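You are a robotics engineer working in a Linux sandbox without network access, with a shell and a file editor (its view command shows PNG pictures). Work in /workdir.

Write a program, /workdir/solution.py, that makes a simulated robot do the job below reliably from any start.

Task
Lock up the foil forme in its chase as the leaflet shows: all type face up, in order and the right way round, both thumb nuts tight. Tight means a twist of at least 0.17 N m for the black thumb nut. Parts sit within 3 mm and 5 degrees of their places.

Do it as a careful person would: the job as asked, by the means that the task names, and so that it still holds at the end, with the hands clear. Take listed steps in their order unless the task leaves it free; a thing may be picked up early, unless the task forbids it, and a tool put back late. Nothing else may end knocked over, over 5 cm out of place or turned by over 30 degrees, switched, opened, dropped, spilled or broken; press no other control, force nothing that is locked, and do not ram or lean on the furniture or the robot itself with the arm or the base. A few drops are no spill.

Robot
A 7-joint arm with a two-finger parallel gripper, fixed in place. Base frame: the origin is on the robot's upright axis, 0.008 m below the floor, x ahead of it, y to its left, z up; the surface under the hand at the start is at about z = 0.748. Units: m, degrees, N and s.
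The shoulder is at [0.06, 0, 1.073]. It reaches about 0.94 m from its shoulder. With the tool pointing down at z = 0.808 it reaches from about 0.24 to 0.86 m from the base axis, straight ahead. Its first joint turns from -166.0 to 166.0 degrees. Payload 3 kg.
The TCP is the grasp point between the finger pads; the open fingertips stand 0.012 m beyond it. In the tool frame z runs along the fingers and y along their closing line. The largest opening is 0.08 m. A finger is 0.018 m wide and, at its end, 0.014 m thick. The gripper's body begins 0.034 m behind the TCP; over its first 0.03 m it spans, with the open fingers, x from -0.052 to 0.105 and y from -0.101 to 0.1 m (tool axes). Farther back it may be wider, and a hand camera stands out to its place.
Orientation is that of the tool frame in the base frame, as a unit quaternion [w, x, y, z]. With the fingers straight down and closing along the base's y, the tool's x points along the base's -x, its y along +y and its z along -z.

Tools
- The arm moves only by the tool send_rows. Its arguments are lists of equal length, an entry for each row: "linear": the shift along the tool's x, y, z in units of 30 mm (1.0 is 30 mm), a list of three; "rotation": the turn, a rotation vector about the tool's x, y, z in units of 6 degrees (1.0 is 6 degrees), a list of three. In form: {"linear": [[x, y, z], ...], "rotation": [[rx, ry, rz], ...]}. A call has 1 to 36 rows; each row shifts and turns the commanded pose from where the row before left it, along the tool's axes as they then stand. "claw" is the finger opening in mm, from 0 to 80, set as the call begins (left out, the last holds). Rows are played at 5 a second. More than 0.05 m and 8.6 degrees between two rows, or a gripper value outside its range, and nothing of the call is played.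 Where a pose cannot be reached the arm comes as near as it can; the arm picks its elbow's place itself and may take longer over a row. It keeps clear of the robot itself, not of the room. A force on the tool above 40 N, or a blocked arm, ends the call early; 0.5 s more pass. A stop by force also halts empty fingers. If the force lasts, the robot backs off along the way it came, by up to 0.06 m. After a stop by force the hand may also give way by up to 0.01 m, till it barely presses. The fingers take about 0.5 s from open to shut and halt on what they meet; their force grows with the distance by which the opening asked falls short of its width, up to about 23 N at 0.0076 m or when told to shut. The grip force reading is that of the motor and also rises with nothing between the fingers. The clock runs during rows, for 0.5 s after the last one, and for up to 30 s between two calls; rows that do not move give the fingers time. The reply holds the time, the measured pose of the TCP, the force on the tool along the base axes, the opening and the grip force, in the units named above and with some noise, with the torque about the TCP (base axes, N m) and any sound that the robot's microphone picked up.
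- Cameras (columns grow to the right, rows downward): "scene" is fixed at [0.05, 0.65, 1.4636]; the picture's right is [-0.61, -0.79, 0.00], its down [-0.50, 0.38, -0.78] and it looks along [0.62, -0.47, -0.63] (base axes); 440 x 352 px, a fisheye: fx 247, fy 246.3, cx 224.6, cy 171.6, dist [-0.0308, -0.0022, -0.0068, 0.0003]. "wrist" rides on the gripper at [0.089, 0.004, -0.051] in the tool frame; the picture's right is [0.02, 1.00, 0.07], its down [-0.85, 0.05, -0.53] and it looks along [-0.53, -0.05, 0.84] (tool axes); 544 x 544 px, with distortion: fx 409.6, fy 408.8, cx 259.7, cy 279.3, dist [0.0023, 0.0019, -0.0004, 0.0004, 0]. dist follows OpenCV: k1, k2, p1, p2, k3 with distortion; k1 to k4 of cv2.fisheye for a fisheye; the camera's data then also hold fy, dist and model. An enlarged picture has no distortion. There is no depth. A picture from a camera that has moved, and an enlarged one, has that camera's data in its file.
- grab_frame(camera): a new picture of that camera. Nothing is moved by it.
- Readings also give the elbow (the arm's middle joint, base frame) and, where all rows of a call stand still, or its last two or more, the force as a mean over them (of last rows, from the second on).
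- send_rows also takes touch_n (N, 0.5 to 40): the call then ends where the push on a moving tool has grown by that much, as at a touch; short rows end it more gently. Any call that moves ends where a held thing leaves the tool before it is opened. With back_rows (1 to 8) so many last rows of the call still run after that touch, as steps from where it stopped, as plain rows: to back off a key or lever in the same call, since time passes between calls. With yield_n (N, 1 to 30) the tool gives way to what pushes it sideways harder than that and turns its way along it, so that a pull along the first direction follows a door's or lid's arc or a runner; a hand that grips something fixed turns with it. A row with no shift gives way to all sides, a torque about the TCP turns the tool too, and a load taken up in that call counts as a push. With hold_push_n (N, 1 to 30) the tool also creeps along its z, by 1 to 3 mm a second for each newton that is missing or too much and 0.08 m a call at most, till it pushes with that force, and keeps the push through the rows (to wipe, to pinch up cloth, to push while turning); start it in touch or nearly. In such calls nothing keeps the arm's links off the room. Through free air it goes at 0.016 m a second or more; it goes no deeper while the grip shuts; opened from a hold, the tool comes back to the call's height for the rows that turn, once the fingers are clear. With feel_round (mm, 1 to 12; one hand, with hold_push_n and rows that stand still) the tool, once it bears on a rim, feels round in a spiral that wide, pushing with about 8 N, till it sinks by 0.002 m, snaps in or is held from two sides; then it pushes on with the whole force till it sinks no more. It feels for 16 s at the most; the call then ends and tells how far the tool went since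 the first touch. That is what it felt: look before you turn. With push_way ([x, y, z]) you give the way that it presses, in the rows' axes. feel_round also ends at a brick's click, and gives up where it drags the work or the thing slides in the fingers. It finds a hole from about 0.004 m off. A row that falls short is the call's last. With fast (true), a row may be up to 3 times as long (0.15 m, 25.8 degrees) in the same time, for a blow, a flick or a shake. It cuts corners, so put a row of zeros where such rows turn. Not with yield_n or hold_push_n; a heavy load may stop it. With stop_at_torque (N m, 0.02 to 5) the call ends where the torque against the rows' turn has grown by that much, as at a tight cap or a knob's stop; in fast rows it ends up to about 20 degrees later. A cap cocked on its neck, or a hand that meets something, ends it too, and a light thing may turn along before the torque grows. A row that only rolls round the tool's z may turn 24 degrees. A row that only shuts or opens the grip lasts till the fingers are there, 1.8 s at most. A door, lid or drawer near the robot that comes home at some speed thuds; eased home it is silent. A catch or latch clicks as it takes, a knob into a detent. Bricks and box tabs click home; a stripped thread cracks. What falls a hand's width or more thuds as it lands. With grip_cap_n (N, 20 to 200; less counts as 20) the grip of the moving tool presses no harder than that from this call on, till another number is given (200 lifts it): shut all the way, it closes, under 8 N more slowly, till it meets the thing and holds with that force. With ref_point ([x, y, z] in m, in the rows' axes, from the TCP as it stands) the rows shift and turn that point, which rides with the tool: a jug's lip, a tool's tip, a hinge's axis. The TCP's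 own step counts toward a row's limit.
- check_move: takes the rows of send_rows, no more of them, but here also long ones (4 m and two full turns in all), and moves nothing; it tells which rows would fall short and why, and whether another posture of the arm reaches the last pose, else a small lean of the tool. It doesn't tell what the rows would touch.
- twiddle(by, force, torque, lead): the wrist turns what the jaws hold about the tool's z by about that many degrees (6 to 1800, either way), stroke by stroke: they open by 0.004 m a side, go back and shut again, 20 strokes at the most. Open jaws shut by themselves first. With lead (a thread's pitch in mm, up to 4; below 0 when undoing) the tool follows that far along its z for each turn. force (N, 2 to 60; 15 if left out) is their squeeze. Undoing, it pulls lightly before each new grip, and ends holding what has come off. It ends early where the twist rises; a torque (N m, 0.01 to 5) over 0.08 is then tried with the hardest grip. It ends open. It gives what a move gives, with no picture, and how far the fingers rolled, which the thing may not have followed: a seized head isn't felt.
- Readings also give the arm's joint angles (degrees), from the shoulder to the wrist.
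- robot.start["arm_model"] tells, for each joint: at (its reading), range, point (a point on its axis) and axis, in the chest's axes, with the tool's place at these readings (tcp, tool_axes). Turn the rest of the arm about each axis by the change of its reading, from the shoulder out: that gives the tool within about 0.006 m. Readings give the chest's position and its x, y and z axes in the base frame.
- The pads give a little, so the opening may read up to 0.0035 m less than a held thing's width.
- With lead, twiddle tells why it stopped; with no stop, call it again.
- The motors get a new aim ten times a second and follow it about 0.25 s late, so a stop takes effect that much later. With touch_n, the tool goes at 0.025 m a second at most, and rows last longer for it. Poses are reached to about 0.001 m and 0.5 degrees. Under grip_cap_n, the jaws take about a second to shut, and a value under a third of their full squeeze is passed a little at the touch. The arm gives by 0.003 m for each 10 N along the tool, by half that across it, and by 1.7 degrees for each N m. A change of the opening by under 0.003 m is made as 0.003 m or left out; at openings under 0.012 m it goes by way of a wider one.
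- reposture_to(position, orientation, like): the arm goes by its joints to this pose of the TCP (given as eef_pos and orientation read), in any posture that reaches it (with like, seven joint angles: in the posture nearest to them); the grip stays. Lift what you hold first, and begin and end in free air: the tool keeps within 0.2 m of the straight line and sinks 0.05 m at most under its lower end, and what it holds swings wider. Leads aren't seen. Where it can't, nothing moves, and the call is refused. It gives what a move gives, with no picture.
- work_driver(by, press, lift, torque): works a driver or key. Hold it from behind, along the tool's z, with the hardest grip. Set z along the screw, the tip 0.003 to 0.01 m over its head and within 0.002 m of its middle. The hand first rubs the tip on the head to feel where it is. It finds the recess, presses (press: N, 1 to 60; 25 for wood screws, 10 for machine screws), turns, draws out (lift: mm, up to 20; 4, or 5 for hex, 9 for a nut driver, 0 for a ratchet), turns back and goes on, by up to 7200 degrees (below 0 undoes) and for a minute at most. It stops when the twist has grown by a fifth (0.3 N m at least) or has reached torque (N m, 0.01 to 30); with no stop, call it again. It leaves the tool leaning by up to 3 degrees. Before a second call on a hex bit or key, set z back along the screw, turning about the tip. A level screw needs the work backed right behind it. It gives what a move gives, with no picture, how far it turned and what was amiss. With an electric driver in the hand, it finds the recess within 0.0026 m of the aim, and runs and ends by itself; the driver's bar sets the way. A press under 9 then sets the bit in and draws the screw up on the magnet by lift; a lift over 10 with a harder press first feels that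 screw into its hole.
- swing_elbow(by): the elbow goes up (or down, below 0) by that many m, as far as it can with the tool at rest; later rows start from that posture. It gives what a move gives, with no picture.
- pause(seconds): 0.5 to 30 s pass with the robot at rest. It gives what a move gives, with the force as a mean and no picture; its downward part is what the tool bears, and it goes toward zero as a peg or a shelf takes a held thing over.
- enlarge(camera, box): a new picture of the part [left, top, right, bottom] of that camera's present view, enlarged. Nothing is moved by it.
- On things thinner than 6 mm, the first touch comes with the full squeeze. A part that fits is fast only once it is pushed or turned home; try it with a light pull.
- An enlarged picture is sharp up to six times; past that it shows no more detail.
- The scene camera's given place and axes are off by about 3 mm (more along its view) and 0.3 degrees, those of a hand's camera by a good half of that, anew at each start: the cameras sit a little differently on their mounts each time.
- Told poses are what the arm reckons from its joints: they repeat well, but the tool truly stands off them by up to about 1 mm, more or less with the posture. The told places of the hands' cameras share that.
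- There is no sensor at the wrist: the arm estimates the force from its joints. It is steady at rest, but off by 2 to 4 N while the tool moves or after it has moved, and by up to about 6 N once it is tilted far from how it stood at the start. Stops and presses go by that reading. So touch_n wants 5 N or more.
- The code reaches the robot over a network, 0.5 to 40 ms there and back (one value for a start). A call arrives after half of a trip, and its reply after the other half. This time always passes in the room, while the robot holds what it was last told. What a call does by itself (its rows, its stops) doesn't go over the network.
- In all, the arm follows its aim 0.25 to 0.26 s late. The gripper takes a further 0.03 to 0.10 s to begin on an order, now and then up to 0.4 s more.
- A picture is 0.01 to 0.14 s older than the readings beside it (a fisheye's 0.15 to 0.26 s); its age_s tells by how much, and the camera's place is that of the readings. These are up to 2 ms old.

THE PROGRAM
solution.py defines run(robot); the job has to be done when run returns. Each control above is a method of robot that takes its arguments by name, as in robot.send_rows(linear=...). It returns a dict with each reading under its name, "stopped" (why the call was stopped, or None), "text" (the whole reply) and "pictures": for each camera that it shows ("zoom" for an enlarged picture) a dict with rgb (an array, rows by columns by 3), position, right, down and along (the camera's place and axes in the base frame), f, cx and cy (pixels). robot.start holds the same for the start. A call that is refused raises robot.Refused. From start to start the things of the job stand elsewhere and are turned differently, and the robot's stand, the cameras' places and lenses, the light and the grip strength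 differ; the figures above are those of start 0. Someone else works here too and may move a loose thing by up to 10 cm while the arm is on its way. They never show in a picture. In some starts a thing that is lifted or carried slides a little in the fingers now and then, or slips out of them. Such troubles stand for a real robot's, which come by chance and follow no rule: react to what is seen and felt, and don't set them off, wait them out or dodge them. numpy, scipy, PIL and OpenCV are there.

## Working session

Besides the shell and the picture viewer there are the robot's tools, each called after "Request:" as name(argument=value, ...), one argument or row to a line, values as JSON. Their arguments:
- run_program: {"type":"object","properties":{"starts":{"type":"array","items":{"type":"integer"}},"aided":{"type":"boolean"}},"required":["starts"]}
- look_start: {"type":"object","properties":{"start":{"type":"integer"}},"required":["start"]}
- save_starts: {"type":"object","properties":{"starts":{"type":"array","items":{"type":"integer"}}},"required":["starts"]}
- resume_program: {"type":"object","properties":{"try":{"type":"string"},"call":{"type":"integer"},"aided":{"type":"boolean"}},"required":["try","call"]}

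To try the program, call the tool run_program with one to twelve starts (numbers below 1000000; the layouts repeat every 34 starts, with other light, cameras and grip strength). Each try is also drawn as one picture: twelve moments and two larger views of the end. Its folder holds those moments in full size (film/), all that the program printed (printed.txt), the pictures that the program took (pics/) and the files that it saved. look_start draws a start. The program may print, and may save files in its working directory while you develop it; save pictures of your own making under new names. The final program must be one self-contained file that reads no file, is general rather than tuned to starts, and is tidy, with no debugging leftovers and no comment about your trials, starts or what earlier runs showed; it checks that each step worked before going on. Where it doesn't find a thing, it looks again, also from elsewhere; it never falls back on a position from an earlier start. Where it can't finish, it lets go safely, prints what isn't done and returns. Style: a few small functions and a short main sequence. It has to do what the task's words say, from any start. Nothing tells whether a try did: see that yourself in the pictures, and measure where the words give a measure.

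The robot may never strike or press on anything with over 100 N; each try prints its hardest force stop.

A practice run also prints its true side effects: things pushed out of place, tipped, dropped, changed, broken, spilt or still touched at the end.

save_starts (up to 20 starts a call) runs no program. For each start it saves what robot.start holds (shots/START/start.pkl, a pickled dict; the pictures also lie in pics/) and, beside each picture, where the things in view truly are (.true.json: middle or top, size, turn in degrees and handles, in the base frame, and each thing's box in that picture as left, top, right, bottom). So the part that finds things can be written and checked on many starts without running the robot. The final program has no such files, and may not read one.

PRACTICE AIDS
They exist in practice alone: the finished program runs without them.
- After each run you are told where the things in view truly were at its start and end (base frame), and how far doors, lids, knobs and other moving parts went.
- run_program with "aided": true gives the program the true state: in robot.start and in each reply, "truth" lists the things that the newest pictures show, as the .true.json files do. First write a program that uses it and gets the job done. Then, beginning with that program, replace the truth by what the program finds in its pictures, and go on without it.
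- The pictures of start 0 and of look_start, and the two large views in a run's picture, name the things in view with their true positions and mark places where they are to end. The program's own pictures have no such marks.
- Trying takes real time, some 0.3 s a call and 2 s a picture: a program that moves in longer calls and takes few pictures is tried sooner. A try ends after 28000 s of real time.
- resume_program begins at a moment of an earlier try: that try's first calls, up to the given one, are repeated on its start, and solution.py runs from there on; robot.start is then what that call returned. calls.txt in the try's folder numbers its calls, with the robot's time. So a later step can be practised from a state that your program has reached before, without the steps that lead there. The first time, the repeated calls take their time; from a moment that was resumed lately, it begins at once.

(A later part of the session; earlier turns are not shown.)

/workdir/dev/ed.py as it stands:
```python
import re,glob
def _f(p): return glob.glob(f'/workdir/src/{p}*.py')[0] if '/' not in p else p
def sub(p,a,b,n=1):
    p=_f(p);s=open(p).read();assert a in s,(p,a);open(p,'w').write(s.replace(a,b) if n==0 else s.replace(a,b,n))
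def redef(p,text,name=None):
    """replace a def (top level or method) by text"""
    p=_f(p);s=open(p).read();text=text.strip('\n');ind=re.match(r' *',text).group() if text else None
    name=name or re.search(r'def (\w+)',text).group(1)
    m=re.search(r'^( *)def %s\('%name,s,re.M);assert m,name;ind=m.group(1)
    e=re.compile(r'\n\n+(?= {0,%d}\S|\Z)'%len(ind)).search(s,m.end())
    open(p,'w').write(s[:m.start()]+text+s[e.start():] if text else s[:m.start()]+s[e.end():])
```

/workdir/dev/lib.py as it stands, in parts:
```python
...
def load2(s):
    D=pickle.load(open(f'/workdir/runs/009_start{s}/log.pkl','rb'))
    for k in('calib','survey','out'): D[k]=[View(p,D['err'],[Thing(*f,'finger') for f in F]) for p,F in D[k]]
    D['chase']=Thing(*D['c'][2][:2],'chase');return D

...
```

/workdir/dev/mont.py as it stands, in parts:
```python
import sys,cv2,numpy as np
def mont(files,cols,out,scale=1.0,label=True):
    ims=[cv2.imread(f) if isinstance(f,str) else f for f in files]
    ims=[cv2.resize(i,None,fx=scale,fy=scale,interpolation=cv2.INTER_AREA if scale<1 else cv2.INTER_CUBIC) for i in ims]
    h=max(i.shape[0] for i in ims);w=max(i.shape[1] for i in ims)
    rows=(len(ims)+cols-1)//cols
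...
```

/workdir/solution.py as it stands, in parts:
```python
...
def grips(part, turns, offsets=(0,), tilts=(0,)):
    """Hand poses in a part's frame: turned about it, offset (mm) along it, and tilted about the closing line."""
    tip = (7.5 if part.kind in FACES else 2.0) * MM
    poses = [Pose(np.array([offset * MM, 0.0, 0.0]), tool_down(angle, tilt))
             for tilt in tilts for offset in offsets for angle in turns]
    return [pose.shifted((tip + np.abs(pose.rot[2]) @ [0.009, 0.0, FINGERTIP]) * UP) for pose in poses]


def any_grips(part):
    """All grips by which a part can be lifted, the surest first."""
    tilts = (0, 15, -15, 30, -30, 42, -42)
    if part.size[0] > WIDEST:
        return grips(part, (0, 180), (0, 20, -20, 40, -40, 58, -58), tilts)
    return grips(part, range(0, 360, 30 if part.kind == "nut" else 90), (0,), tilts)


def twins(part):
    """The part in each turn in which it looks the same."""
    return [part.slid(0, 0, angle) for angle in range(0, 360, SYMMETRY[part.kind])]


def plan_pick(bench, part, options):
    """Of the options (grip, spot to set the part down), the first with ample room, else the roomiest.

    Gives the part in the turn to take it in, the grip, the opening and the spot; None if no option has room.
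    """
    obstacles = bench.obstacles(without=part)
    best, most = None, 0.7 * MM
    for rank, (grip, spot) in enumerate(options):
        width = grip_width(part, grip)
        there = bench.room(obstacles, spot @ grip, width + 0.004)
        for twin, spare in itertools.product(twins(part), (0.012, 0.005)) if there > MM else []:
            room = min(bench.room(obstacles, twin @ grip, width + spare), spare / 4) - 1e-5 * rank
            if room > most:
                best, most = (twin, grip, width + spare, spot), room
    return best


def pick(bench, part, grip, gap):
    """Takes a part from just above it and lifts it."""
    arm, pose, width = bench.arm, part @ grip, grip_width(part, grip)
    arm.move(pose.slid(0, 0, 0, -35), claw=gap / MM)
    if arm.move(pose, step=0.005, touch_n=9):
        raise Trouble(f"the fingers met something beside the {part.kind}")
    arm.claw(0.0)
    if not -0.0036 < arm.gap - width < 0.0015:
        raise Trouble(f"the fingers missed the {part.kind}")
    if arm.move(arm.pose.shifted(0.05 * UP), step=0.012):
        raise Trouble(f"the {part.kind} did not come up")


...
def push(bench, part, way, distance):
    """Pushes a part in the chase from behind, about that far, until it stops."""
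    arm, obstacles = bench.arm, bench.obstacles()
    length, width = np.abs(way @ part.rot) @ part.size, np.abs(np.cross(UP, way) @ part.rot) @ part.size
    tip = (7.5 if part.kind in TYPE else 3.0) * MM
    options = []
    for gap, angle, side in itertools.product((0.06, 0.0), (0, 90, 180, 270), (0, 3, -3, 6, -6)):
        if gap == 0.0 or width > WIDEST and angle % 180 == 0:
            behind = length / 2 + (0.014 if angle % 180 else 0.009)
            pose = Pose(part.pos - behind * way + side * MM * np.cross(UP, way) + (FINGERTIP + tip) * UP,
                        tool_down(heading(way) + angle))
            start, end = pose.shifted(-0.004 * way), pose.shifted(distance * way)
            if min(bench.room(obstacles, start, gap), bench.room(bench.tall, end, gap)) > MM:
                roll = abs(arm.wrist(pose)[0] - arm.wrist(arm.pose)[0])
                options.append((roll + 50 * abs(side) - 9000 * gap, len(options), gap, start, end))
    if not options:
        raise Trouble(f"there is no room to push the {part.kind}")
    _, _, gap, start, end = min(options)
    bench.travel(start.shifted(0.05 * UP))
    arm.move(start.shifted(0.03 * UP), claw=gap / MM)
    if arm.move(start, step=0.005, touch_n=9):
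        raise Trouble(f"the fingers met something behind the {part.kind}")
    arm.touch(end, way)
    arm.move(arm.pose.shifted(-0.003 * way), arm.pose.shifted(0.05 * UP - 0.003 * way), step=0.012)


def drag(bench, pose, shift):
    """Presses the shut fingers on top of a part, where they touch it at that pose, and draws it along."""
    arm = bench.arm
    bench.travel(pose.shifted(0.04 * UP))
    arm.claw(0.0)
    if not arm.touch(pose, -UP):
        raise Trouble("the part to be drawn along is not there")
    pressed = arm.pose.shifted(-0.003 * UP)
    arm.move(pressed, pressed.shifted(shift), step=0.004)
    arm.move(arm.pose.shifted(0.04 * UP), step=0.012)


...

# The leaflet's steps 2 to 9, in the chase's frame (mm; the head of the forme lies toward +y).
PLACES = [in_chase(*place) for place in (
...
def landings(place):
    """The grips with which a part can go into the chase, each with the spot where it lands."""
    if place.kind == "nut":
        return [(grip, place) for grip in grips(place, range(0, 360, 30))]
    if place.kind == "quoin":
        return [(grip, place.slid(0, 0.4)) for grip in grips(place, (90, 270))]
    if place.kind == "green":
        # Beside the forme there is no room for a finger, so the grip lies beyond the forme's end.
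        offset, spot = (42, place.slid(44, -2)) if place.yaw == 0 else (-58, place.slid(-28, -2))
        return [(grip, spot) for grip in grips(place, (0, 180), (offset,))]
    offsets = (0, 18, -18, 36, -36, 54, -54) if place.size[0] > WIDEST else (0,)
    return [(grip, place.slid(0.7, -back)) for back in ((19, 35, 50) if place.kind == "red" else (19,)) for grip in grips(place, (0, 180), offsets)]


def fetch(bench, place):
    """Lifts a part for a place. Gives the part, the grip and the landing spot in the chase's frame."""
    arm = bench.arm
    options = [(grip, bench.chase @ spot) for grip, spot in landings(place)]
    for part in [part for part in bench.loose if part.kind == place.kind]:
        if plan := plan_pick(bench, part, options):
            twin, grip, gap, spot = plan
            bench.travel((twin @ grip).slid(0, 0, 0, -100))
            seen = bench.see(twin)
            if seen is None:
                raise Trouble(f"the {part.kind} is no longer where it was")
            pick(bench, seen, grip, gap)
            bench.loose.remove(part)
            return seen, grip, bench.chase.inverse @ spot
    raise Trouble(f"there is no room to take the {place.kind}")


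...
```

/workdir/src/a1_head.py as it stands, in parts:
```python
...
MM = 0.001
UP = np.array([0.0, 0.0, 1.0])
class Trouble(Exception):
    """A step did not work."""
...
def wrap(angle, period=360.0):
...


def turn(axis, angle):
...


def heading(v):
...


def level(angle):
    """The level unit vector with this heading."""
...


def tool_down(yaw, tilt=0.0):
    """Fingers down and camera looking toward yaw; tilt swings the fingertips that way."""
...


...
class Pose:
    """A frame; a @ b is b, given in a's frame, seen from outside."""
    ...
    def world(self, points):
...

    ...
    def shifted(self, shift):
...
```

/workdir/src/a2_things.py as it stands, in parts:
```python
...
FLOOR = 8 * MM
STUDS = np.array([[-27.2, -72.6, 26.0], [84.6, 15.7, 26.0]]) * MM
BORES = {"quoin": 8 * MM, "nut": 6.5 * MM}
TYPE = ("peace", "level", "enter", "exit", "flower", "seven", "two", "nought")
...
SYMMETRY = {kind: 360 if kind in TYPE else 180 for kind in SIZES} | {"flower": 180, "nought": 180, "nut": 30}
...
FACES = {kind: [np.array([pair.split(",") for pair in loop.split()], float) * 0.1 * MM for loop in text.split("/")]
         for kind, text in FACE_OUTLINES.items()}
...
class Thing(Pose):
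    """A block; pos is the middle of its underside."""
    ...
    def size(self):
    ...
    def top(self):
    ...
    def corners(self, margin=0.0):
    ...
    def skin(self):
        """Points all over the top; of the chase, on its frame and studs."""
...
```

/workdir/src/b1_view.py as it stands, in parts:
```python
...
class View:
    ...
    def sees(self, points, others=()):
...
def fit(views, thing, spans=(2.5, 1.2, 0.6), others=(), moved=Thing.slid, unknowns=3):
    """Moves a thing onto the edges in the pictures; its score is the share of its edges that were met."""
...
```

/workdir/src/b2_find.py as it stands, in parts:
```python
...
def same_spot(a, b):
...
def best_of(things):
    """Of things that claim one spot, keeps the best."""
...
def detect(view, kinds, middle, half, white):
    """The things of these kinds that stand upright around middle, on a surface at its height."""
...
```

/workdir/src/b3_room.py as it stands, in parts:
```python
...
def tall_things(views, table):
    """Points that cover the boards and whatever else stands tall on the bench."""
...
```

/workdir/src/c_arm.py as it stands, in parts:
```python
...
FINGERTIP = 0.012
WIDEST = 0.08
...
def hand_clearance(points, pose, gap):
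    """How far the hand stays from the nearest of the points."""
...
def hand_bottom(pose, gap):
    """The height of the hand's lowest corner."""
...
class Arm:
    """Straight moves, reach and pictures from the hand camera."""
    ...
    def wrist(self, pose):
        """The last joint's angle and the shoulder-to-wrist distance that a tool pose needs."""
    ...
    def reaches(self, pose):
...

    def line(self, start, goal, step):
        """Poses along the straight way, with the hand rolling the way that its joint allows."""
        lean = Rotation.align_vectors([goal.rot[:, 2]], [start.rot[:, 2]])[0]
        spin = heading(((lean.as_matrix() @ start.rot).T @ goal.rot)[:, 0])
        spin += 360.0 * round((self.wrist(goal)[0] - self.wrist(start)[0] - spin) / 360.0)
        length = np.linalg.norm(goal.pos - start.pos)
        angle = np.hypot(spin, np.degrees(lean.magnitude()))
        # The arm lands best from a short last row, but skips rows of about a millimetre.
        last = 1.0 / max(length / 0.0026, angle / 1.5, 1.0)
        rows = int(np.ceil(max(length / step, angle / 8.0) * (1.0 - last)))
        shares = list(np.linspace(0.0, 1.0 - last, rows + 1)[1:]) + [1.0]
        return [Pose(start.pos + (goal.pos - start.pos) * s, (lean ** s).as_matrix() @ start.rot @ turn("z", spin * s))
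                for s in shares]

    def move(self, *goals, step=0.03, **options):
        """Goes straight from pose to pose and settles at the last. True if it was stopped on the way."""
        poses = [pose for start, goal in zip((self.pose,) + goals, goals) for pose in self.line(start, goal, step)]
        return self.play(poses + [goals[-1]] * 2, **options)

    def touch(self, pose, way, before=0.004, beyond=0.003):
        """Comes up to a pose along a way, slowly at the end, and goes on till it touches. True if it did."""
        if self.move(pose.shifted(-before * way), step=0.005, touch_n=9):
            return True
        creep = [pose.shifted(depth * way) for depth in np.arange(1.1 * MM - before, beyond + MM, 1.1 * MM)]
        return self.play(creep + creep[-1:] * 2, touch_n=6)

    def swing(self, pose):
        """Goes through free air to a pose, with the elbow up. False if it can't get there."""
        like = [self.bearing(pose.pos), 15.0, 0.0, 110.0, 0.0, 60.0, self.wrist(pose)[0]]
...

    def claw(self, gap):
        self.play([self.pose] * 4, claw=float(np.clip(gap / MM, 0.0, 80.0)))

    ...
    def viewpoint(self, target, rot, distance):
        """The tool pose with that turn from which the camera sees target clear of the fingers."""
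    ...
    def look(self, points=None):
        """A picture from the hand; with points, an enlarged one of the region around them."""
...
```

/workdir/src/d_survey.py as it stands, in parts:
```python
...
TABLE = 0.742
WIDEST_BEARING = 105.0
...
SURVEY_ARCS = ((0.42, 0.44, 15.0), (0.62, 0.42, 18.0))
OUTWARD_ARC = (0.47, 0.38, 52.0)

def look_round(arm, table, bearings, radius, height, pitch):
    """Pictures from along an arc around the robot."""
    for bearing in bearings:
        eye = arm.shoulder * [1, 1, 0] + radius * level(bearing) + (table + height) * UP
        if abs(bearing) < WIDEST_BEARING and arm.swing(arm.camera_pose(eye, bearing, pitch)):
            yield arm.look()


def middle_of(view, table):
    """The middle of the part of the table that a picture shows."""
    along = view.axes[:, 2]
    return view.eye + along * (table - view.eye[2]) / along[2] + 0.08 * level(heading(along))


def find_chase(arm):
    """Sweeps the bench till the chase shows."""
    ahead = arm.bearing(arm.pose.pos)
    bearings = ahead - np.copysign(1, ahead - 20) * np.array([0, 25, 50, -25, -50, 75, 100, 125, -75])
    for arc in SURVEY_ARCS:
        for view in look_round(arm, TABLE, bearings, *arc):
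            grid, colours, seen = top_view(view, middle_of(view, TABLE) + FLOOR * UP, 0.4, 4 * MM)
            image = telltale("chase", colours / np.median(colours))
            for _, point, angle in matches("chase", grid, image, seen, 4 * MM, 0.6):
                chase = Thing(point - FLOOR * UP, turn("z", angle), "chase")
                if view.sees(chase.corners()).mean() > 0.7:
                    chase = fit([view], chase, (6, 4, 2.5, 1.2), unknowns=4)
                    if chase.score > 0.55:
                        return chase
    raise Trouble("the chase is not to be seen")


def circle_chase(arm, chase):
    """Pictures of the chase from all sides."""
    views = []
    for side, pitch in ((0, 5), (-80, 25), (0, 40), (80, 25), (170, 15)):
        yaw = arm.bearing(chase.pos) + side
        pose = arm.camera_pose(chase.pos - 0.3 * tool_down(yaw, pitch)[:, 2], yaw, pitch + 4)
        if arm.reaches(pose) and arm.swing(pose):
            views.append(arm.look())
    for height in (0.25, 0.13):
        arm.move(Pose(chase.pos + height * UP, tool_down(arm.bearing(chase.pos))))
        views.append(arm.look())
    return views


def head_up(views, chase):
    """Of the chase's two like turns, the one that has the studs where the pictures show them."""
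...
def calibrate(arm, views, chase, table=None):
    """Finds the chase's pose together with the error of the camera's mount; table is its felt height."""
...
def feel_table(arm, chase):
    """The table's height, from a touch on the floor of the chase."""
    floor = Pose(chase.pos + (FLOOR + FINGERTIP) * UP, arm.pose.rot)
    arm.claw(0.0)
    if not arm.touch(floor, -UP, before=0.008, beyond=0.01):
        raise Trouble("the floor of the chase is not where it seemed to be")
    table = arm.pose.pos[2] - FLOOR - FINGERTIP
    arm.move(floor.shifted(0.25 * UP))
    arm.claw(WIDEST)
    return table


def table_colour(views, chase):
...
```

```bash
cd /workdir
cp -r src /tmp/src_old; cat > /tmp/e.py <<'E'
exec(open('/workdir/dev/ed.py').read())
redef('c_','''
    def line(self, start, goal, step):
        """Poses along the straight way, with the hand turning the way that its last joint allows."""
        over = turn("y", 180.0)
        first, final = (Rotation.from_matrix(pose.rot @ over).as_euler("ZYX", degrees=True) for pose in (start, goal))
        change = final - first
        change[0] -= 360.0 * round((change[0] + self.wrist(goal)[0] - self.wrist(start)[0]) / 360.0)
        length, angle = np.linalg.norm(goal.pos - start.pos), np.hypot(change[0], np.abs(change[1:]).sum())
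        # The arm lands best from a short last row, but skips rows of about a millimetre.
        last = 1.0 / max(length / 0.0026, angle / 1.5, 1.0)
        rows = int(np.ceil(max(length / step, angle / 8.0) * (1.0 - last)))
        shares = list(np.linspace(0.0, 1.0 - last, rows + 1)[1:]) + [1.0]
        return [Pose(start.pos + (goal.pos - start.pos) * s, turn("ZYX", first + change * s) @ over) for s in shares]
''')
redef('c_','''
    def move(self, *goals, step=0.03, **options):
        """Goes straight from pose to pose and settles at the last. True if it was stopped on the way."""
        poses = [pose for start, goal in zip((self.pose,) + goals, goals) for pose in self.line(start, goal, step)]
        return self.play(poses + [goals[-1]] * 2, **options)

    def go(self, *goals, **options):
        """A move that has to arrive."""
        if self.move(*goals, **options):
            raise Trouble(f"the arm was stopped on its way: {self.state['stopped']}")
        miss = goals[-1].inverse @ self.pose
        if np.linalg.norm(miss.pos) > 0.006 or Rotation.from_matrix(miss.rot).magnitude() > np.radians(3):
            raise Trouble("the arm fell short of its aim")
''')
sub('c_','''    def claw(self, gap):''','''    def lift_elbow(self):
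        if abs(self.state["joint angles"][2]) > 45.0:
            self.state = self.robot.swing_elbow(by=0.2)

    def claw(self, gap):''')
sub('d_','''        arm.move(Pose(chase.pos + height''','''        arm.go(Pose(chase.pos + height''')
sub('d_','''    arm.move(floor.shifted''','''    arm.go(floor.shifted''')
sub('d_','''def find_chase(arm):
    """Sweeps the bench till the chase shows."""''','''def find_chase(arm, table):
    """Sweeps the bench till the chase shows."""''')
sub('d_','look_round(arm, TABLE, bearings','look_round(arm, table, bearings')
sub('d_','middle_of(view, TABLE)','middle_of(view, table)')
E
python /tmp/e.py
cat > src/e_bench.py <<'E'


class Bench:
    """What is known of the bench. Set parts are kept in the chase's frame, a held part in the tool's."""

    def __init__(self, arm):
        self.arm = arm
        chase = find_chase(arm, TABLE)
        views = circle_chase(arm, chase)
        chase = head_up(views, calibrate(arm, views, chase))
        self.chase = calibrate(arm, views, chase, feel_table(arm, chase))
        self.table = self.chase.pos[2]
        self.white = table_colour(views, self.chase)
        self.loose, self.set, self.held, self.surveys = [], [], None, 0
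        bearings = arm.bearing(self.chase.pos) + np.arange(50, -51, -10)
        self.tall = tall_things(list(look_round(arm, self.table, bearings, *OUTWARD_ARC)), self.table)
        self.survey()
        self.area = Delaunay(np.vstack([thing.corners()[:, :2] for thing in self.loose + [self.chase]]))

    def survey(self):
        """Looks over the whole bench for the loose parts, each time from other spots."""
        bearings = self.arm.bearing(self.chase.pos) + np.arange(-60, 61, 20) + wrap(7.0 * self.surveys, 20.0)
        wanted = [place.kind for place in PLACES[len(self.set):]]
        self.surveys += 1
        finds = []
        for arc, way in zip(SURVEY_ARCS + (OUTWARD_ARC,), (1, -1, 1)):
            if arc != OUTWARD_ARC or len(agreed(finds, wanted)) < len(wanted):
                for view in look_round(self.arm, self.table, bearings[::way], *arc):
                    finds += self.parts_in(view, sorted(set(wanted)))
        self.loose = agreed(finds, wanted)

    def parts_in(self, view, kinds):
        """The loose parts that a picture shows on the table and on the floor of the chase."""
        parts = [thing for thing in detect(view, kinds, middle_of(view, self.table), 0.4, self.white)
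                 if self.chase.distance(thing.pos) > 0 and np.linalg.norm((thing.pos - self.arm.shoulder)[:2]) < 1.02]
        if view.sees(self.chase.corners()).mean() > 0.7:
            parts += [thing for thing in detect(view, kinds, self.chase.pos + FLOOR * UP, 0.16, self.white)
                      if self.chase.distance(thing.pos) < 0
                      and not any(same_spot(thing, self.chase @ part) for part in self.set)]
        return parts

    def things(self, without=None):
        return [self.chase @ part for part in self.set if part is not without] + [
            part for part in self.loose if part is not without]

    def obstacles(self, without=None):
        return np.vstack([self.tall, self.chase.skin()] + [thing.skin() for thing in self.things(without)])

    def room(self, obstacles, pose, gap):
        """The hand's clearance at a pose; below zero where it can't go."""
        if not self.arm.reaches(pose) or hand_bottom(pose, gap) < self.table + 0.5 * MM:
            return -1.0
        return hand_clearance(obstacles, pose, gap)

    def passes(self, pose):
        """Whether the hand and its load keep off the tall things at a pose."""
        if self.held:
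            load = pose @ self.held
            if np.any(load.distance(self.tall[self.tall[:, 2] > load.pos[2] - 0.008]) < 0.008):
                return False
        return hand_clearance(self.tall, pose, self.arm.gap) > 0.008

    def travel(self, goal):
        """Goes up, across and down to a pose, as low as is safe."""
        arm = self.arm
        arm.lift_elbow()
        for height in self.table + np.array([0.07, 0.1, 0.15, 0.2, 0.27, 0.36]):
            over = [pose.shifted(max(height - pose.pos[2], 0.0) * UP) for pose in (arm.pose, goal)]
            if all(map(self.passes, arm.line(*over, 0.02))):
                break
        arm.go(*over, goal)

    def see_chase(self):
        """Brings the chase's pose up to date from where the hand is."""
        others = self.things() + [self.arm.pose @ part for part in [self.held] if part]
        chase = fit([self.arm.look()], self.chase, (3, 1.5, 0.8), others)
        if chase.score < 0.6:
            raise Trouble("the chase is no longer where it was")
        self.chase = chase

    def seek_chase(self):
        """Looks at the chase from above, and searches for it if it has been moved."""
        arm = self.arm
        for attempt in range(2):
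            self.travel(arm.viewpoint(self.chase.pos, tool_down(arm.bearing(self.chase.pos)), 0.33))
            chase = fit([arm.look()], self.chase, (6, 4, 2.5, 1.2), self.things())
            if chase.score > 0.7:
                self.chase = chase
                return
            found = find_chase(arm, self.table)
            found = found.shifted((self.table - found.pos[2]) * UP)
            self.chase = min(twins(found), key=lambda twin: abs(wrap(twin.yaw - self.chase.yaw)))
        raise Trouble("the chase is not to be seen")

    def see(self, part, others=()):
        """Takes a close look at a part from where the hand is."""
        seen = fit([self.arm.look(part.corners(0.015))], part, (3, 2, 1.2, 0.6), others)
        if seen.score < 0.55:
            raise Trouble(f"the {part.kind} is not where it was thought to be")
        return seen
E
cat >> src/d_survey.py <<'E'


def agreed(finds, wanted):
    """The finds from several pictures that bear each other out, no more of a kind than are wanted."""
    votes = {thing: sum(other.score - 0.55 for other in finds
                        if other.kind == thing.kind and np.linalg.norm(other.pos - thing.pos) < 0.005)
             for thing in best_of(finds)}
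    parts = []
    for thing in sorted(votes, key=votes.get, reverse=True):
        if votes[thing] > 0.27 and sum(part.kind == thing.kind for part in parts) < wanted.count(thing.kind):
            parts.append(thing)
    return parts
E
cat > src/f_handle.py <<'E'


# ---------------------------------------------------------------- planning grips

def grip_width(part, grip):
    return part.size[0] if part.kind == "nut" else np.abs(grip.rot[:, 1]) @ part.size


def grips(part, turns, offsets=(0,), tilts=(0,)):
    """Hand poses in a part's frame: turned about it, offset (mm) along it, and tilted about the closing line."""
    tip = (7.5 if part.kind in FACES else 2.0) * MM
    poses = [Pose(np.array([offset * MM, 0.0, 0.0]), tool_down(angle, tilt))
             for tilt in tilts for offset in offsets for angle in turns]
    return [pose.shifted((tip + np.abs(pose.rot[2]) @ [0.009, 0.0, FINGERTIP]) * UP) for pose in poses]


def any_grips(part):
    """All grips by which a part can be lifted, the surest first."""
    tilts = (0, 15, -15, 30, -30, 42, -42)
    if part.size[0] > WIDEST:
        return grips(part, (0, 180), (0, 20, -20, 40, -40, 58, -58), tilts)
    return grips(part, range(0, 360, 30 if part.kind == "nut" else 90), (0,), tilts)


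def twins(part):
    """The part in each turn in which it looks the same."""
    return [part.slid(0, 0, angle) for angle in range(0, 360, SYMMETRY[part.kind])]


def plan_pick(bench, obstacles, part, options):
    """Of the options (grip, spot to set the part down), the first with ample room, else the roomiest.

    Gives the part in the turn to take it in, the grip, the opening and the spot; None if no option has room.
    """
    best, most = None, 0.7 * MM
    for rank, (grip, spot) in enumerate(options):
        width = grip_width(part, grip)
        there = bench.room(obstacles, spot @ grip, width + 0.004)
        for twin, spare in itertools.product(twins(part), (0.012, 0.005)) if there > MM else []:
            room = min(bench.room(obstacles, twin @ grip, width + spare), spare / 4) - 1e-6 * rank
            if room > most:
                best, most = (twin, grip, width + spare, spot), room
    return best


def lies_free(bench, obstacles, spot, margin):
    """Whether a part at that spot would lie on the table and keep a margin to everything else."""
    low = obstacles[obstacles[:, 2] < bench.table + 0.05]
    return np.all(bench.area.find_simplex(spot.corners(-0.005)[:, :2]) >= 0) and spot.distance(low).min() > margin


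def free_spots(bench, obstacles, part):
    """Spots in easy reach where a part can be laid on the table, the nearest first."""
    base = bench.arm.shoulder * [1, 1, 0] + bench.table * UP
    points = [base + radius * level(bearing) for radius in np.arange(0.44, 0.77, 0.02)
              for bearing in np.arange(-WIDEST_BEARING, WIDEST_BEARING, 1.2 / radius)]
    points = [point for point in points if bench.area.find_simplex(point[:2]) >= 0 and bench.chase.distance(point) > 0]
    points.sort(key=lambda point: np.linalg.norm(point - part.pos))
    for margin, point, angle in itertools.product((0.024, 0.008), points, range(0, 360, 30)):
        spot = Thing(point, turn("z", part.yaw + angle), part.kind)
        if lies_free(bench, obstacles, spot, margin):
            yield spot


def plan_move(bench, obstacles, part, good):
    """A plan to lift a part over to a good spot; None if there is none."""
    usable = [grip for grip in any_grips(part) if plan_pick(bench, obstacles, part, [(grip, part)])]
    for spot in itertools.islice(free_spots(bench, obstacles, part), 150 if usable else 0):
        options = [(grip, spot) for grip in usable if bench.arm.wrist(spot @ grip)[1] > 0.37]
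        if good(spot) and (plan := plan_pick(bench, obstacles, part, options)):
            return plan
    return None


def presses(part, yaws, tilts):
    """Poses in which the shut fingertips bear on the middle of a part's top."""
    middle = part.pos + part.height * UP
    return [Pose(middle, tool_down(yaw, tilt)).slid(-9 * np.sign(tilt), 0, 0, -FINGERTIP / MM)
            for tilt in tilts for yaw in yaws]


def plan_drag(bench, obstacles, part, good):
    """The press and the shift that draw a part to a good spot by the shortest free way; None if there is none."""
    bearing = bench.arm.bearing(part.pos)
    poses = [pose for pose in presses(part, bearing + np.arange(0, 360, 15), (0, 15, -15, -30, -42))
             if bench.room(obstacles, pose, 0.0) > 2 * MM]
    low = obstacles[obstacles[:, 2] < bench.table + 0.04]
    ways = [-level(bearing + side) for side in sorted(range(-165, 181, 15), key=abs)]
    margin = min(part.distance(low).min() - MM, 3 * MM)
    for distance in np.arange(0.01, 0.16, 0.01) if poses else []:
        ways = [way for way in ways if part.shifted(distance * way).distance(low).min() > margin]
        for way in ways:
            spot = part.shifted(distance * way)
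            if lies_free(bench, obstacles, spot, margin) and good(spot) and good(spot.shifted(-0.008 * way)):
                for pose in poses:
                    if all(bench.room(obstacles, pose.shifted(share * distance * way), 0.0) > 2 * MM
                           for share in (0.25, 0.5, 0.75, 1.0)):
                        return pose, distance * way
    return None


# ---------------------------------------------------------------- handling parts

def holds(arm, width):
    return -0.0036 < arm.gap - width < 0.002


def in_fingers(bench):
    """Looks how the held part sits in the fingers."""
    hand = bench.arm.pose

    def slipped(thing, x, z, pitch):
        return hand @ Pose(np.array([x, 0.0, z]) * MM, turn("y", 0.5 * pitch)) @ (hand.inverse @ thing)

    expected = hand @ bench.held
    view = bench.arm.look(expected.corners(0.012))
    return hand.inverse @ fit([view], expected, (3, 1.5, 0.8, 0.5), moved=slipped)


def pick(bench, part, grip, gap):
    """Looks closely at a loose part, takes it and lifts it. Gives how it was seen to sit in the fingers."""
    arm = bench.arm
    bench.travel((part @ grip).slid(0, 0, 0, -100))
    bench.loose = [other for other in bench.loose if np.linalg.norm(other.pos - part.pos) > MM]
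    pose = bench.see(part, bench.things()) @ grip
    arm.go(pose.slid(0, 0, 0, -35), claw=gap / MM)
    arm.go(pose, step=0.005, touch_n=9)
    arm.claw(0.0)
    if not holds(arm, grip_width(part, grip)):
        arm.claw(gap)
        raise Trouble(f"the fingers missed the {part.kind}")
    bench.held = grip.inverse @ Thing(np.zeros(3), np.eye(3), part.kind)
    sitting = in_fingers(bench)
    arm.go(pose.shifted(0.05 * UP), step=0.012)
    return sitting


def allow_for_slide(bench, sitting):
    """Compares how the held part sits with how it sat when it was taken."""
    now = in_fingers(bench)
    slid = now @ sitting.inverse @ bench.held
    if np.abs(slid.corners() - bench.held.corners()).max() > 2 * MM and now.score > 0.75 * sitting.score:
        bench.held = slid


def let_go(bench):
    arm = bench.arm
    arm.claw(arm.gap + 0.004)
    bench.held = None
    arm.go(arm.pose.slid(0, 0, 0, -35), step=0.012)


def put_down(bench, spot):
    """Lays the held part on a free spot."""
    pose = spot @ bench.held.inverse
    bench.travel(pose.shifted(0.05 * UP))
    bench.arm.touch(pose, -UP, before=0.01, beyond=0.005)
    let_go(bench)
    bench.loose.append(spot)


def drag(bench, pose, shift):
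    """Presses the shut fingers on top of a part, where they touch it at that pose, and draws it along."""
    arm = bench.arm
    bench.travel(pose.shifted(0.04 * UP))
    arm.claw(0.0)
    if not arm.touch(pose, -UP) or arm.pose.pos[2] > pose.pos[2] + 0.004:
        raise Trouble("the part to be drawn along is not there")
    pressed = arm.pose.shifted(-0.003 * UP)
    arm.move(pressed, pressed.shifted(shift), step=0.004)
    arm.go(arm.pose.shifted(0.04 * UP), step=0.012)


def shift_part(bench, part, good):
    """Lifts a loose part over to a good spot, or else draws it toward one. False if there is no way."""
    obstacles = bench.obstacles(without=part)

    def liftable(spot):
        return plan_pick(bench, obstacles, spot, [(grip, spot) for grip in any_grips(spot)])

    if plan := plan_move(bench, obstacles, part, good):
        allow_for_slide(bench, pick(bench, *plan[:3]))
        put_down(bench, plan[3])
    elif plan := (plan_drag(bench, obstacles, part, good) or
                  not liftable(part) and plan_drag(bench, obstacles, part, liftable)):
        pose, shift = plan
        bench.travel(pose.slid(0, 0, 0, -100))
        bench.loose.remove(part)
        seen = bench.see(part, bench.things())
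        drag(bench, pose.shifted(seen.pos - part.pos), shift)
        bench.travel(pose.shifted(shift).slid(0, 0, 0, -100))
        bench.loose.append(bench.see(seen.shifted(shift), bench.things()))
    return bool(plan)


def make_room(bench, part, options):
    """Moves a part that can't be taken as it lies, or else the nearest part that may be in its way."""
    obstacles = bench.obstacles(without=part)
    if shift_part(bench, part, lambda spot: plan_pick(bench, obstacles, spot, options)):
        return True
    front = part.shifted(-0.02 * level(bench.arm.bearing(part.pos)))
    near = {other: front.distance(other.skin()).min() for other in bench.loose if other is not part}
    return any(shift_part(bench, other, lambda spot: front.distance(spot.skin()).min() > 0.1)
               for other in sorted(near, key=near.get) if near[other] < 0.08)


def push(bench, part, way, distance):
    """Pushes a part in the chase from behind, about that far, until it stops."""
    arm, obstacles = bench.arm, bench.obstacles()
    length, width = np.abs(way @ part.rot) @ part.size, np.abs(np.cross(UP, way) @ part.rot) @ part.size
    tip = (7.5 if part.kind in TYPE else 3.0) * MM
    options = []
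    for gap, angle, side in itertools.product((0.06, 0.0), (0, 90, 180, 270), (0, 3, -3, 6, -6)):
        if gap == 0.0 or width > WIDEST and angle % 180 == 0:
            behind = length / 2 + (0.014 if angle % 180 else 0.009)
            pose = Pose(part.pos - behind * way + side * MM * np.cross(UP, way) + (FINGERTIP + tip) * UP,
                        tool_down(heading(way) + angle))
            start, end = pose.shifted(-0.004 * way), pose.shifted(distance * way)
            if min(bench.room(obstacles, start, gap), bench.room(bench.tall, end, gap)) > MM:
                roll = abs(arm.wrist(pose)[0] - arm.wrist(arm.pose)[0])
                options.append((roll + 50 * abs(side) - 9000 * gap, len(options), gap, start, end))
    if not options:
        raise Trouble(f"there is no room to push the {part.kind}")
    _, _, gap, start, end = min(options)
    bench.travel(start.shifted(0.05 * UP))
    arm.go(start.shifted(0.03 * UP), claw=gap / MM)
    arm.go(start, step=0.005, touch_n=9)
    arm.touch(end, way)
    arm.go(arm.pose.shifted(-0.003 * way), arm.pose.shifted(0.05 * UP - 0.003 * way), step=0.012)
E
cat > src/g_job.py <<'E'


# ---------------------------------------------------------------- the job

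def in_chase(kind, x, y, yaw=0.0, z=0.0):
    return Thing(np.array([x, y, z]) * MM + FLOOR * UP, turn("z", yaw), kind)


# The leaflet's steps 2 to 9, in the chase's frame (mm; the head of the forme lies toward +y).
PLACES = [in_chase(*place) for place in (
    ("red", -27.5, 78.8), ("rule", -27.5, 63.8),
    ("peace", -81.7, 39.6), ("level", -45.6, 39.6), ("enter", -9.4, 39.6), ("exit", 26.7, 39.6),
    ("reglet", -27.5, 15.5),
    ("flower", -85.7, -5.7), ("seven", -60.6, -5.7), ("two", -38.5, -5.7), ("nought", -16.5, -5.7),
    ("two", 5.6, -5.7), ("flower", 30.7, -5.7),
    ("rule", -27.5, -27.0), ("green", -27.5, -45.0),
    ("green", 57.0, 15.8, 90),
    ("quoin", -27.2, -72.6), ("quoin", 84.6, 15.7, 90),
    ("nut", -27.2, -72.6, 0, 12), ("nut", 84.6, 15.7, 0, 12))]
LEFT, HEAD = np.array([-1.0, 0.0, 0.0]), np.array([0.0, 1.0, 0.0])
THREAD = 6 * MM
PITCH = 1 * MM
TIGHT = 0.19


def landings(place):
    """The grips with which a part can go into the chase, each with the spot where it lands."""
    if place.kind == "nut":
        return [(grip, place) for grip in grips(place, range(0, 360, 30))]
    if place.kind == "quoin":
        return [(grip, place.slid(0, 0.3)) for grip in grips(place, (90, 270))]
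    if place.kind == "green":
        # Beside the forme there is no room for a finger, so the grip lies beyond the forme's end.
        offset, spot = (42, place.slid(44, -2)) if place.yaw == 0 else (-58, place.slid(-28, -2))
        return [(grip, spot) for grip in grips(place, (0, 180), (offset,))]
    offsets = (0, 18, -18, 36, -36, 54, -54) if place.size[0] > WIDEST else (0,)
    return [(grip, place.slid(0.7, -back)) for back in ((19, 35, 50) if place.kind == "red" else (19,))
            for grip in grips(place, (0, 180), offsets)]


def fetch(bench, place):
    """Brings a part for a place over its landing spot, and gives that spot in the chase's frame."""
    options = [(grip, bench.chase @ spot) for grip, spot in landings(place)]
    for _ in range(8):
        parts = [part for part in bench.loose if part.kind == place.kind]
        if not parts:
            raise Trouble(f"no {place.kind} is to be seen")
        for part in parts:
            if plan := plan_pick(bench, bench.obstacles(without=part), part, options):
                spot = bench.chase.inverse @ plan[3]
                sitting = pick(bench, *plan[:3])
                bench.travel((plan[3] @ plan[1]).shifted(0.045 * UP))
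                bench.see_chase()
                allow_for_slide(bench, sitting)
                return spot
        if not any(make_room(bench, part, options) for part in parts):
            break
    raise Trouble(f"there is no room to take the {place.kind}")


def lay_in(bench, spot):
    """Lowers the held part, clear of its left neighbour until it is nearly down, and lets go of it."""
    arm, pose = bench.arm, bench.chase @ spot @ bench.held.inverse
    aside = pose.shifted(bench.chase.rot @ LEFT * (0.0 if spot.kind in ("green", "quoin") else -0.004))
    arm.go(aside.shifted(0.03 * UP), aside.shifted(0.004 * UP), step=0.005, touch_n=9)
    if arm.move(pose.shifted(0.004 * UP), step=0.005, touch_n=7):
        pose = aside
    arm.touch(pose, -UP)
    bench.set.append(bench.chase.inverse @ pose @ bench.held)
    let_go(bench)


def look_at_set(bench, index):
    """Takes a close look at a part in the chase."""
    arm, part = bench.arm, bench.set[index]
    poses = [bench.chase @ arm.viewpoint(part.top, part.rot @ tool_down(angle), 0.17)
             for angle in ((60, 90, 120, 240, 270, 300) if part.size[0] > WIDEST else (0, 90, 180, 270))]
    bench.travel(min(poses, key=lambda pose: (bench.room(bench.tall, pose, WIDEST) < 0.008,
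                                              abs(arm.wrist(pose)[0] - arm.wrist(arm.pose)[0]))))
    bench.see_chase()
    bench.set[index] = bench.chase.inverse @ bench.see(bench.chase @ part, bench.things(without=part))
    return bench.set[index]


def push_home(bench, index, way):
    part, place = bench.set[index], PLACES[index]
    distance = (place.pos - part.pos) @ way
    push(bench, bench.chase @ replace(part, rot=place.rot), bench.chase.rot @ way, distance)
    bench.set[index] = replace(part, rot=place.rot).shifted(distance * way)


def slide_home(bench, index, way):
    part = bench.set[index]
    shift = way * ((PLACES[index].pos - part.pos) @ way)
    poses = presses(bench.chase @ part, (bench.chase @ part).yaw + np.array([90, 270, 0, 180]), (0,))
    drag(bench, max(poses, key=lambda pose: min(bench.room(bench.tall, end, 0.0) for end in (
        pose, pose.shifted(bench.chase.rot @ shift)))), bench.chase.rot @ shift)
    bench.set[index] = part.shifted(shift)


def sits(part, place, within):
    turned = wrap(part.yaw - place.yaw, SYMMETRY[part.kind]) * (part.kind != "nut")
    return np.linalg.norm(part.pos - place.pos) < within and abs(turned) < 4.0


def seat(bench, index):
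    """Closes a part up to its neighbours."""
    place = PLACES[index]
    along, inward = place.rot @ LEFT, place.rot @ HEAD
    for attempt in range(6):
        part = look_at_set(bench, index)
        short, slack = place.pos - part.pos, max(attempt - 2, 0) * 0.4 * MM
        if place.kind in BORES:
            break
        if place.kind == "green" and abs(short @ along) > 1.5 * MM + slack:
            slide_home(bench, index, along)
        elif short @ inward > 0.5 * MM + slack or abs(wrap(part.yaw - place.yaw)) > 2.5:
            push_home(bench, index, inward)
        elif place.kind != "green" and short @ along > 1.1 * MM + slack:
            push_home(bench, index, along)
        else:
            break
    if not sits(part, place, 2.8 * MM):
        raise Trouble(f"the {place.kind} does not go home")


def free_stroke(bench, place):
    """The hand's pose at a nut from which it can roll farthest, and how far."""
    poses = [bench.chase @ place @ grip for grip in grips(place, range(0, 360, 10))]
    poses.sort(key=lambda pose: bench.arm.wrist(pose)[0])
    runs = itertools.groupby(poses, lambda pose: bench.room(bench.tall, pose, WIDEST) > 3 * MM)
    free = max((list(run) for clear, run in runs if clear), key=len, default=[])
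    if len(free) < 4:
        raise Trouble("there is no room to turn the nut")
    steps = min(len(free) - 1, 15)
    return free[(len(free) - 1 - steps) // 2], 10.0 * steps


def start_nut(bench, place):
    """Sets the held nut on its stud and turns it until a light pull shows that the thread has taken."""
    arm = bench.arm
    pose, arc = free_stroke(bench, place)
    pose = pose.shifted(bench.chase.world(place.pos) + THREAD * UP - pose.world(bench.held.pos))
    bench.travel(pose.shifted(0.012 * UP))
    if not arm.touch(pose, -UP):
        raise Trouble("the nut missed its stud")
    arm.go(arm.pose.slid(0, 0, 0, 1.5), arm.pose.slid(0, 0, arc, 1.5))
    if not arm.move(arm.pose.shifted(0.007 * UP), step=0.002, touch_n=7):
        raise Trouble("the thread did not take")
    arm.claw(arm.gap + 0.01)
    bench.held = None
    bench.set.append(place)


def tighten(bench, place):
    """Runs a nut down stroke by stroke, until two strokes have ended against more than the twist asked for."""
    arm = bench.arm
    pose, arc = free_stroke(bench, place)
    pose, wide = pose.shifted(0.002 * UP), place.size[0] + 0.01
    arm.claw(wide)
    bench.travel(pose.shifted(0.02 * UP))
    arm.go(pose, step=0.005, touch_n=9)
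    turns, tight = 0.0, 0
    # The knurls pass on most twist at certain angles, so the strokes differ in length.
    for angle in itertools.cycle(arc - np.array([0.0, 15.0, 7.5, 22.5])):
        arm.claw(0.0)
        if not holds(arm, place.size[0]) or turns > 2 * THREAD / PITCH:
            arm.claw(wide)
            raise Trouble("the nut does not get tight")
        arm.move(pose.slid(0, 0, angle))
        loaded = arm.state["torque"][2]
        arm.claw(wide)
        turns += angle / 360.0
        tight += loaded - arm.state["torque"][2] > TIGHT and turns > 0.85 * THREAD / PITCH
        if tight >= 2 and turns > THREAD / PITCH + 0.5:
            return
        arm.go(pose)


def recover(bench):
    """Empties the hand and looks anew at where everything is."""
    arm = bench.arm
    if bench.held and arm.gap > 0.008:
        part, obstacles = arm.pose @ bench.held, bench.obstacles()
        for spot in free_spots(bench, obstacles, part):
            if bench.room(obstacles, spot @ bench.held.inverse, arm.gap + 0.004) > 0.004:
                put_down(bench, spot)
                break
        else:
            raise Trouble(f"there is nowhere to lay the {part.kind}")
    bench.held = None
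    bench.seek_chase()
    arm.claw(WIDEST)
    bench.survey()


def set_part(bench, index):
    """Fills one place of the leaflet; after any trouble it looks again and has another go."""
    place = PLACES[index]
    for attempt in range(ATTEMPTS):
        try:
            if attempt:
                recover(bench)
            if len(bench.set) == index:
                (start_nut if place.kind == "nut" else lay_in)(bench, fetch(bench, place))
            if place.kind == "nut":
                tighten(bench, place)
            return seat(bench, index)
        except (Trouble, bench.arm.robot.Refused) as trouble:
            reason = trouble
    raise Trouble(f"{reason}; still to be set: {', '.join(place.kind for place in PLACES[index:])}")


def run(robot):
    arm = Arm(robot)
    try:
        bench = Bench(arm)
        for index in range(len(PLACES)):
            set_part(bench, index)
        bench.seek_chase()
    except (Trouble, robot.Refused) as trouble:
        print(f"The forme is not locked up: {trouble}")
E
sed -i 's/^TIGHT = 0.19/TIGHT = 0.19\nATTEMPTS = 5/' src/g_job.py
cat > dev/sim.py <<'E'
# offline dry run of the planner on surveyed benches
import os;os.environ['OPENBLAS_NUM_THREADS']='1'
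exec(open('/workdir/dev/lib.py').read())
import traceback
class R:
    class Refused(Exception): pass
class FA(Arm):
    def __init__(s):
        s.robot=R;s.shoulder=np.array([.06,0,1.073]);s.p=Pose(np.array([.48,.04,1.05]),tool_down(0));s.state=dict(gripper_width=.08,stopped=None,torque=[0,0,0]);s.t=0;s.bad=set()
        s.mount=Pose(np.array([.089,.004,-.051]),np.array([[.02,1,.07],[-.85,.05,-.53],[-.53,-.05,.84]]).T)
    pose=property(lambda s:s.p)
    def lift_elbow(s): pass
    def play(s,poses,**o):
        if 'claw' in o: s.state['gripper_width']=o['claw']*MM;s.state['torque']=[0,0,.3*(o['claw']==0)]
        who=[x.name for x in traceback.extract_stack() if x.name not in('play','move','go','touch','claw','w')][-2:]
        for p in poses:
            if not s.reaches(p) and (s.wrist(p)[1]>.719 or not -205<s.wrist(p)[0]<115): s.bad.add('REACH:'+'/'.join(who))
            if hand_clearance(s.b.tall,p,s.gap)<0: s.bad.add('BOARD:'+'/'.join(who))
            if Rotation.from_matrix(s.p.rot.T@p.rot).magnitude()>np.radians(8.5): s.bad.add('STEP')
            s.p=Pose(p.pos,p.rot)
        s.t+=.2*len(poses)+.5
        return who[-1]=='start_nut' and 'touch_n' in o
    def touch(s,pose,way,**k): s.move(pose,step=.003);return True
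holds=lambda *a:True
in_fingers=lambda b:b.held
def bench_of(s):
    b=Bench.__new__(Bench);b.arm=FA();b.arm.b=b;b.set=[];b.held=None
    f=sorted(glob.glob(f'/workdir/runs/*_start{s}/b0.pkl'))
    if f:
        D=pickle.load(open(f[-1],'rb'));vars(b).update(D['rest']);b.chase=Thing(*D['chase']);b.loose=[Thing(*t) for t in D['loose']]
    else:
        b.chase=load2(s)['chase'];b.table=b.chase.pos[2];b.tall=pickle.load(open('dev/obs.pkl','rb'))[s]
        b.loose=agreed([Thing(t[1],t[2],t[0],t[3]) for o in pickle.load(open('dev/det3.pkl','rb'))[s] for t in o],[p.kind for p in PLACES])
        b.area=Delaunay(np.vstack([t.corners()[:,:2] for t in b.loose+[b.chase]]))
    b.see=lambda p,o=():p;b.see_chase=b.seek_chase=lambda:None;return b
EV=[]
def spy(name,f):
    g=globals()[name]
    def w(*a,**k):
        r=g(*a,**k);x=f(r,*a)
        if x: EV.append(x)
        return r
    globals()[name]=w
tilt=lambda p:np.degrees(np.arccos(min(1,-p.rot[2,2])))
spy('plan_move',lambda r,b,o,p,g:r and 'move(%s t%.0f o%.0f %.0fmm)'%(p.kind,tilt(r[1]),r[1].pos[0]/MM,np.linalg.norm(r[3].pos-p.pos)/MM))
spy('plan_drag',lambda r,b,o,p,g:r and 'drag(%s t%.0f %.0fmm)'%(p.kind,tilt(r[0]),np.linalg.norm(r[1])/MM))
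spy('free_stroke',lambda r,*a:r[1]<150 and 'arc%d'%r[1])
def one(s):
    b=bench_of(s);out=[];t0=time.time();n=len(b.loose)
    for i,place in enumerate(PLACES):
        EV.clear();b.arm.bad=set()
        try:
            (start_nut if place.kind=='nut' else lay_in)(b,fetch(b,place))
            if place.kind=='nut': tighten(b,place)
            seat(b,i)
            if place.kind not in('green','nut','quoin'):
                try: push_home(b,i,LEFT)
                except Trouble: EV.append('noleft')
        except Trouble as e:
            EV.append('FAIL '+str(e)[-32:]);b.held=None
        del b.set[i:];b.set.append(place)
        if EV or b.arm.bad: out.append(f'{i}:'+' '.join(EV+sorted(b.arm.bad)))
    return f's{s} n{n} t{b.arm.t:.0f} cpu{time.time()-t0:.0f} '+' | '.join(out)
if __name__=='__main__':
    import multiprocessing as mp
    with mp.Pool(2) as P:
        for x in P.imap(one,[int(a) for a in sys.argv[1:]]): print(x)
E
python dev/sim.py 0 1 2 3 5 8 9 10 12 14 15 16 17 19
```

```text
s0 n20 t1387 cpu11 6:drag(two t0 50mm) FAIL re is no room to take the reglet | 8:move(seven t30 o0 89mm) | 11:move(two t15 o0 181mm)
s1 n20 t1316 cpu6 6:FAIL re is no room to take the reglet | 14:move(green t15 o-58 12mm) | 15:drag(green t0 20mm)
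s2 n20 t1372 cpu7 6:FAIL re is no room to take the reglet | 12:move(flower t0 o0 89mm) | 15:drag(green t42 100mm)
s3 n20 t1324 cpu6 6:FAIL re is no room to take the reglet
s5 n20 t1347 cpu11 6:drag(quoin t0 110mm) FAIL re is no room to take the reglet
s8 n20 t1313 cpu7 0:drag(red t15 30mm) | 6:FAIL re is no room to take the reglet
s9 n20 t1340 cpu14 6:drag(flower t0 100mm) move(two t0 o0 33mm) FAIL re is no room to take the reglet
s10 n20 t1293 cpu6 6:FAIL re is no room to take the reglet
s12 n20 t1355 cpu17 6:drag(reglet t30 50mm) move(seven t0 o0 36mm) FAIL re is no room to take the reglet | 13:drag(rule t15 70mm)
s14 n20 t1342 cpu5 6:FAIL re is no room to take the reglet | 13:move(rule t15 o-40 78mm)
s15 n20 t1347 cpu7 6:FAIL re is no room to take the reglet | 15:drag(green t0 20mm)
s16 n20 t1376 cpu11 6:move(flower t0 o0 105mm) FAIL re is no room to take the reglet | 13:drag(rule t30 50mm)
s17 n20 t1362 cpu9 6:move(green t0 o0 49mm) FAIL re is no room to take the reglet | 13:move(rule t0 o-58 41mm)
s19 n20 t1365 cpu10 6:move(quoin t0 o0 57mm) move(nought t0 o0 30mm) FAIL re is no room to take the reglet | 13:move(rule t15 o-58 76mm) | 15:move(green t15 o58 97mm)
```

```bash
cd /workdir && cat > /tmp/e.py <<'E'
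exec(open('/workdir/dev/ed.py').read())
sub('g_','''    offsets = (0, 18, -18, 36, -36, 54, -54) if place.size[0] > WIDEST else (0,)
    return [(grip, place.slid(0.7, -back)) for back in ((19, 35, 50) if place.kind == "red" else (19,))
            for grip in grips(place, (0, 180), offsets)]
''','''    if place.kind in TYPE:
        return [(grip, place.slid(0.7, -19)) for grip in grips(place, (0, 180))]
    spots = [place.slid(0.7, -back) for back in (19, 24, 35, 50)]
    return [(grip, spot) for spot in spots if spot.pos[1] > STUDS[0, 1] + 0.02
            for grip in grips(place, (0, 180), (0, 18, -18, 36, -36, 54, -54))]
''')
E
python /tmp/e.py; python dev/sim.py 0 1 2 3 5 8 9 10 12 14 15 16 17 19
```

```text
s0 n20 t1427 cpu2 8:move(seven t30 o0 89mm) | 11:move(two t0 o0 122mm)
s1 n20 t1370 cpu3 14:move(green t15 o-58 12mm) | 15:drag(green t0 20mm)
s2 n20 t1428 cpu3 12:move(flower t0 o0 89mm) | 15:drag(green t42 100mm)
s3 n20 t1382 cpu2 
s5 n20 t1404 cpu3 6:move(reglet t15 o-58 39mm)
s8 n20 t1367 cpu4 0:drag(red t15 30mm)
s9 n20 t1354 cpu3 
s10 n20 t1349 cpu3 
s12 n20 t1388 cpu13 6:drag(reglet t30 60mm) REACH:pick/travel | 13:drag(rule t15 70mm)
s14 n20 t1396 cpu3 13:move(rule t15 o-40 78mm)
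s15 n20 t1402 cpu3 15:drag(green t0 20mm)
s16 n20 t1429 cpu5 6:move(reglet t0 o-58 108mm) | 13:drag(rule t30 50mm)
s17 n20 t1386 cpu3 13:move(rule t0 o-58 41mm)
s19 n20 t1375 cpu2 13:move(rule t15 o-58 76mm) | 15:move(green t15 o58 97mm)
```

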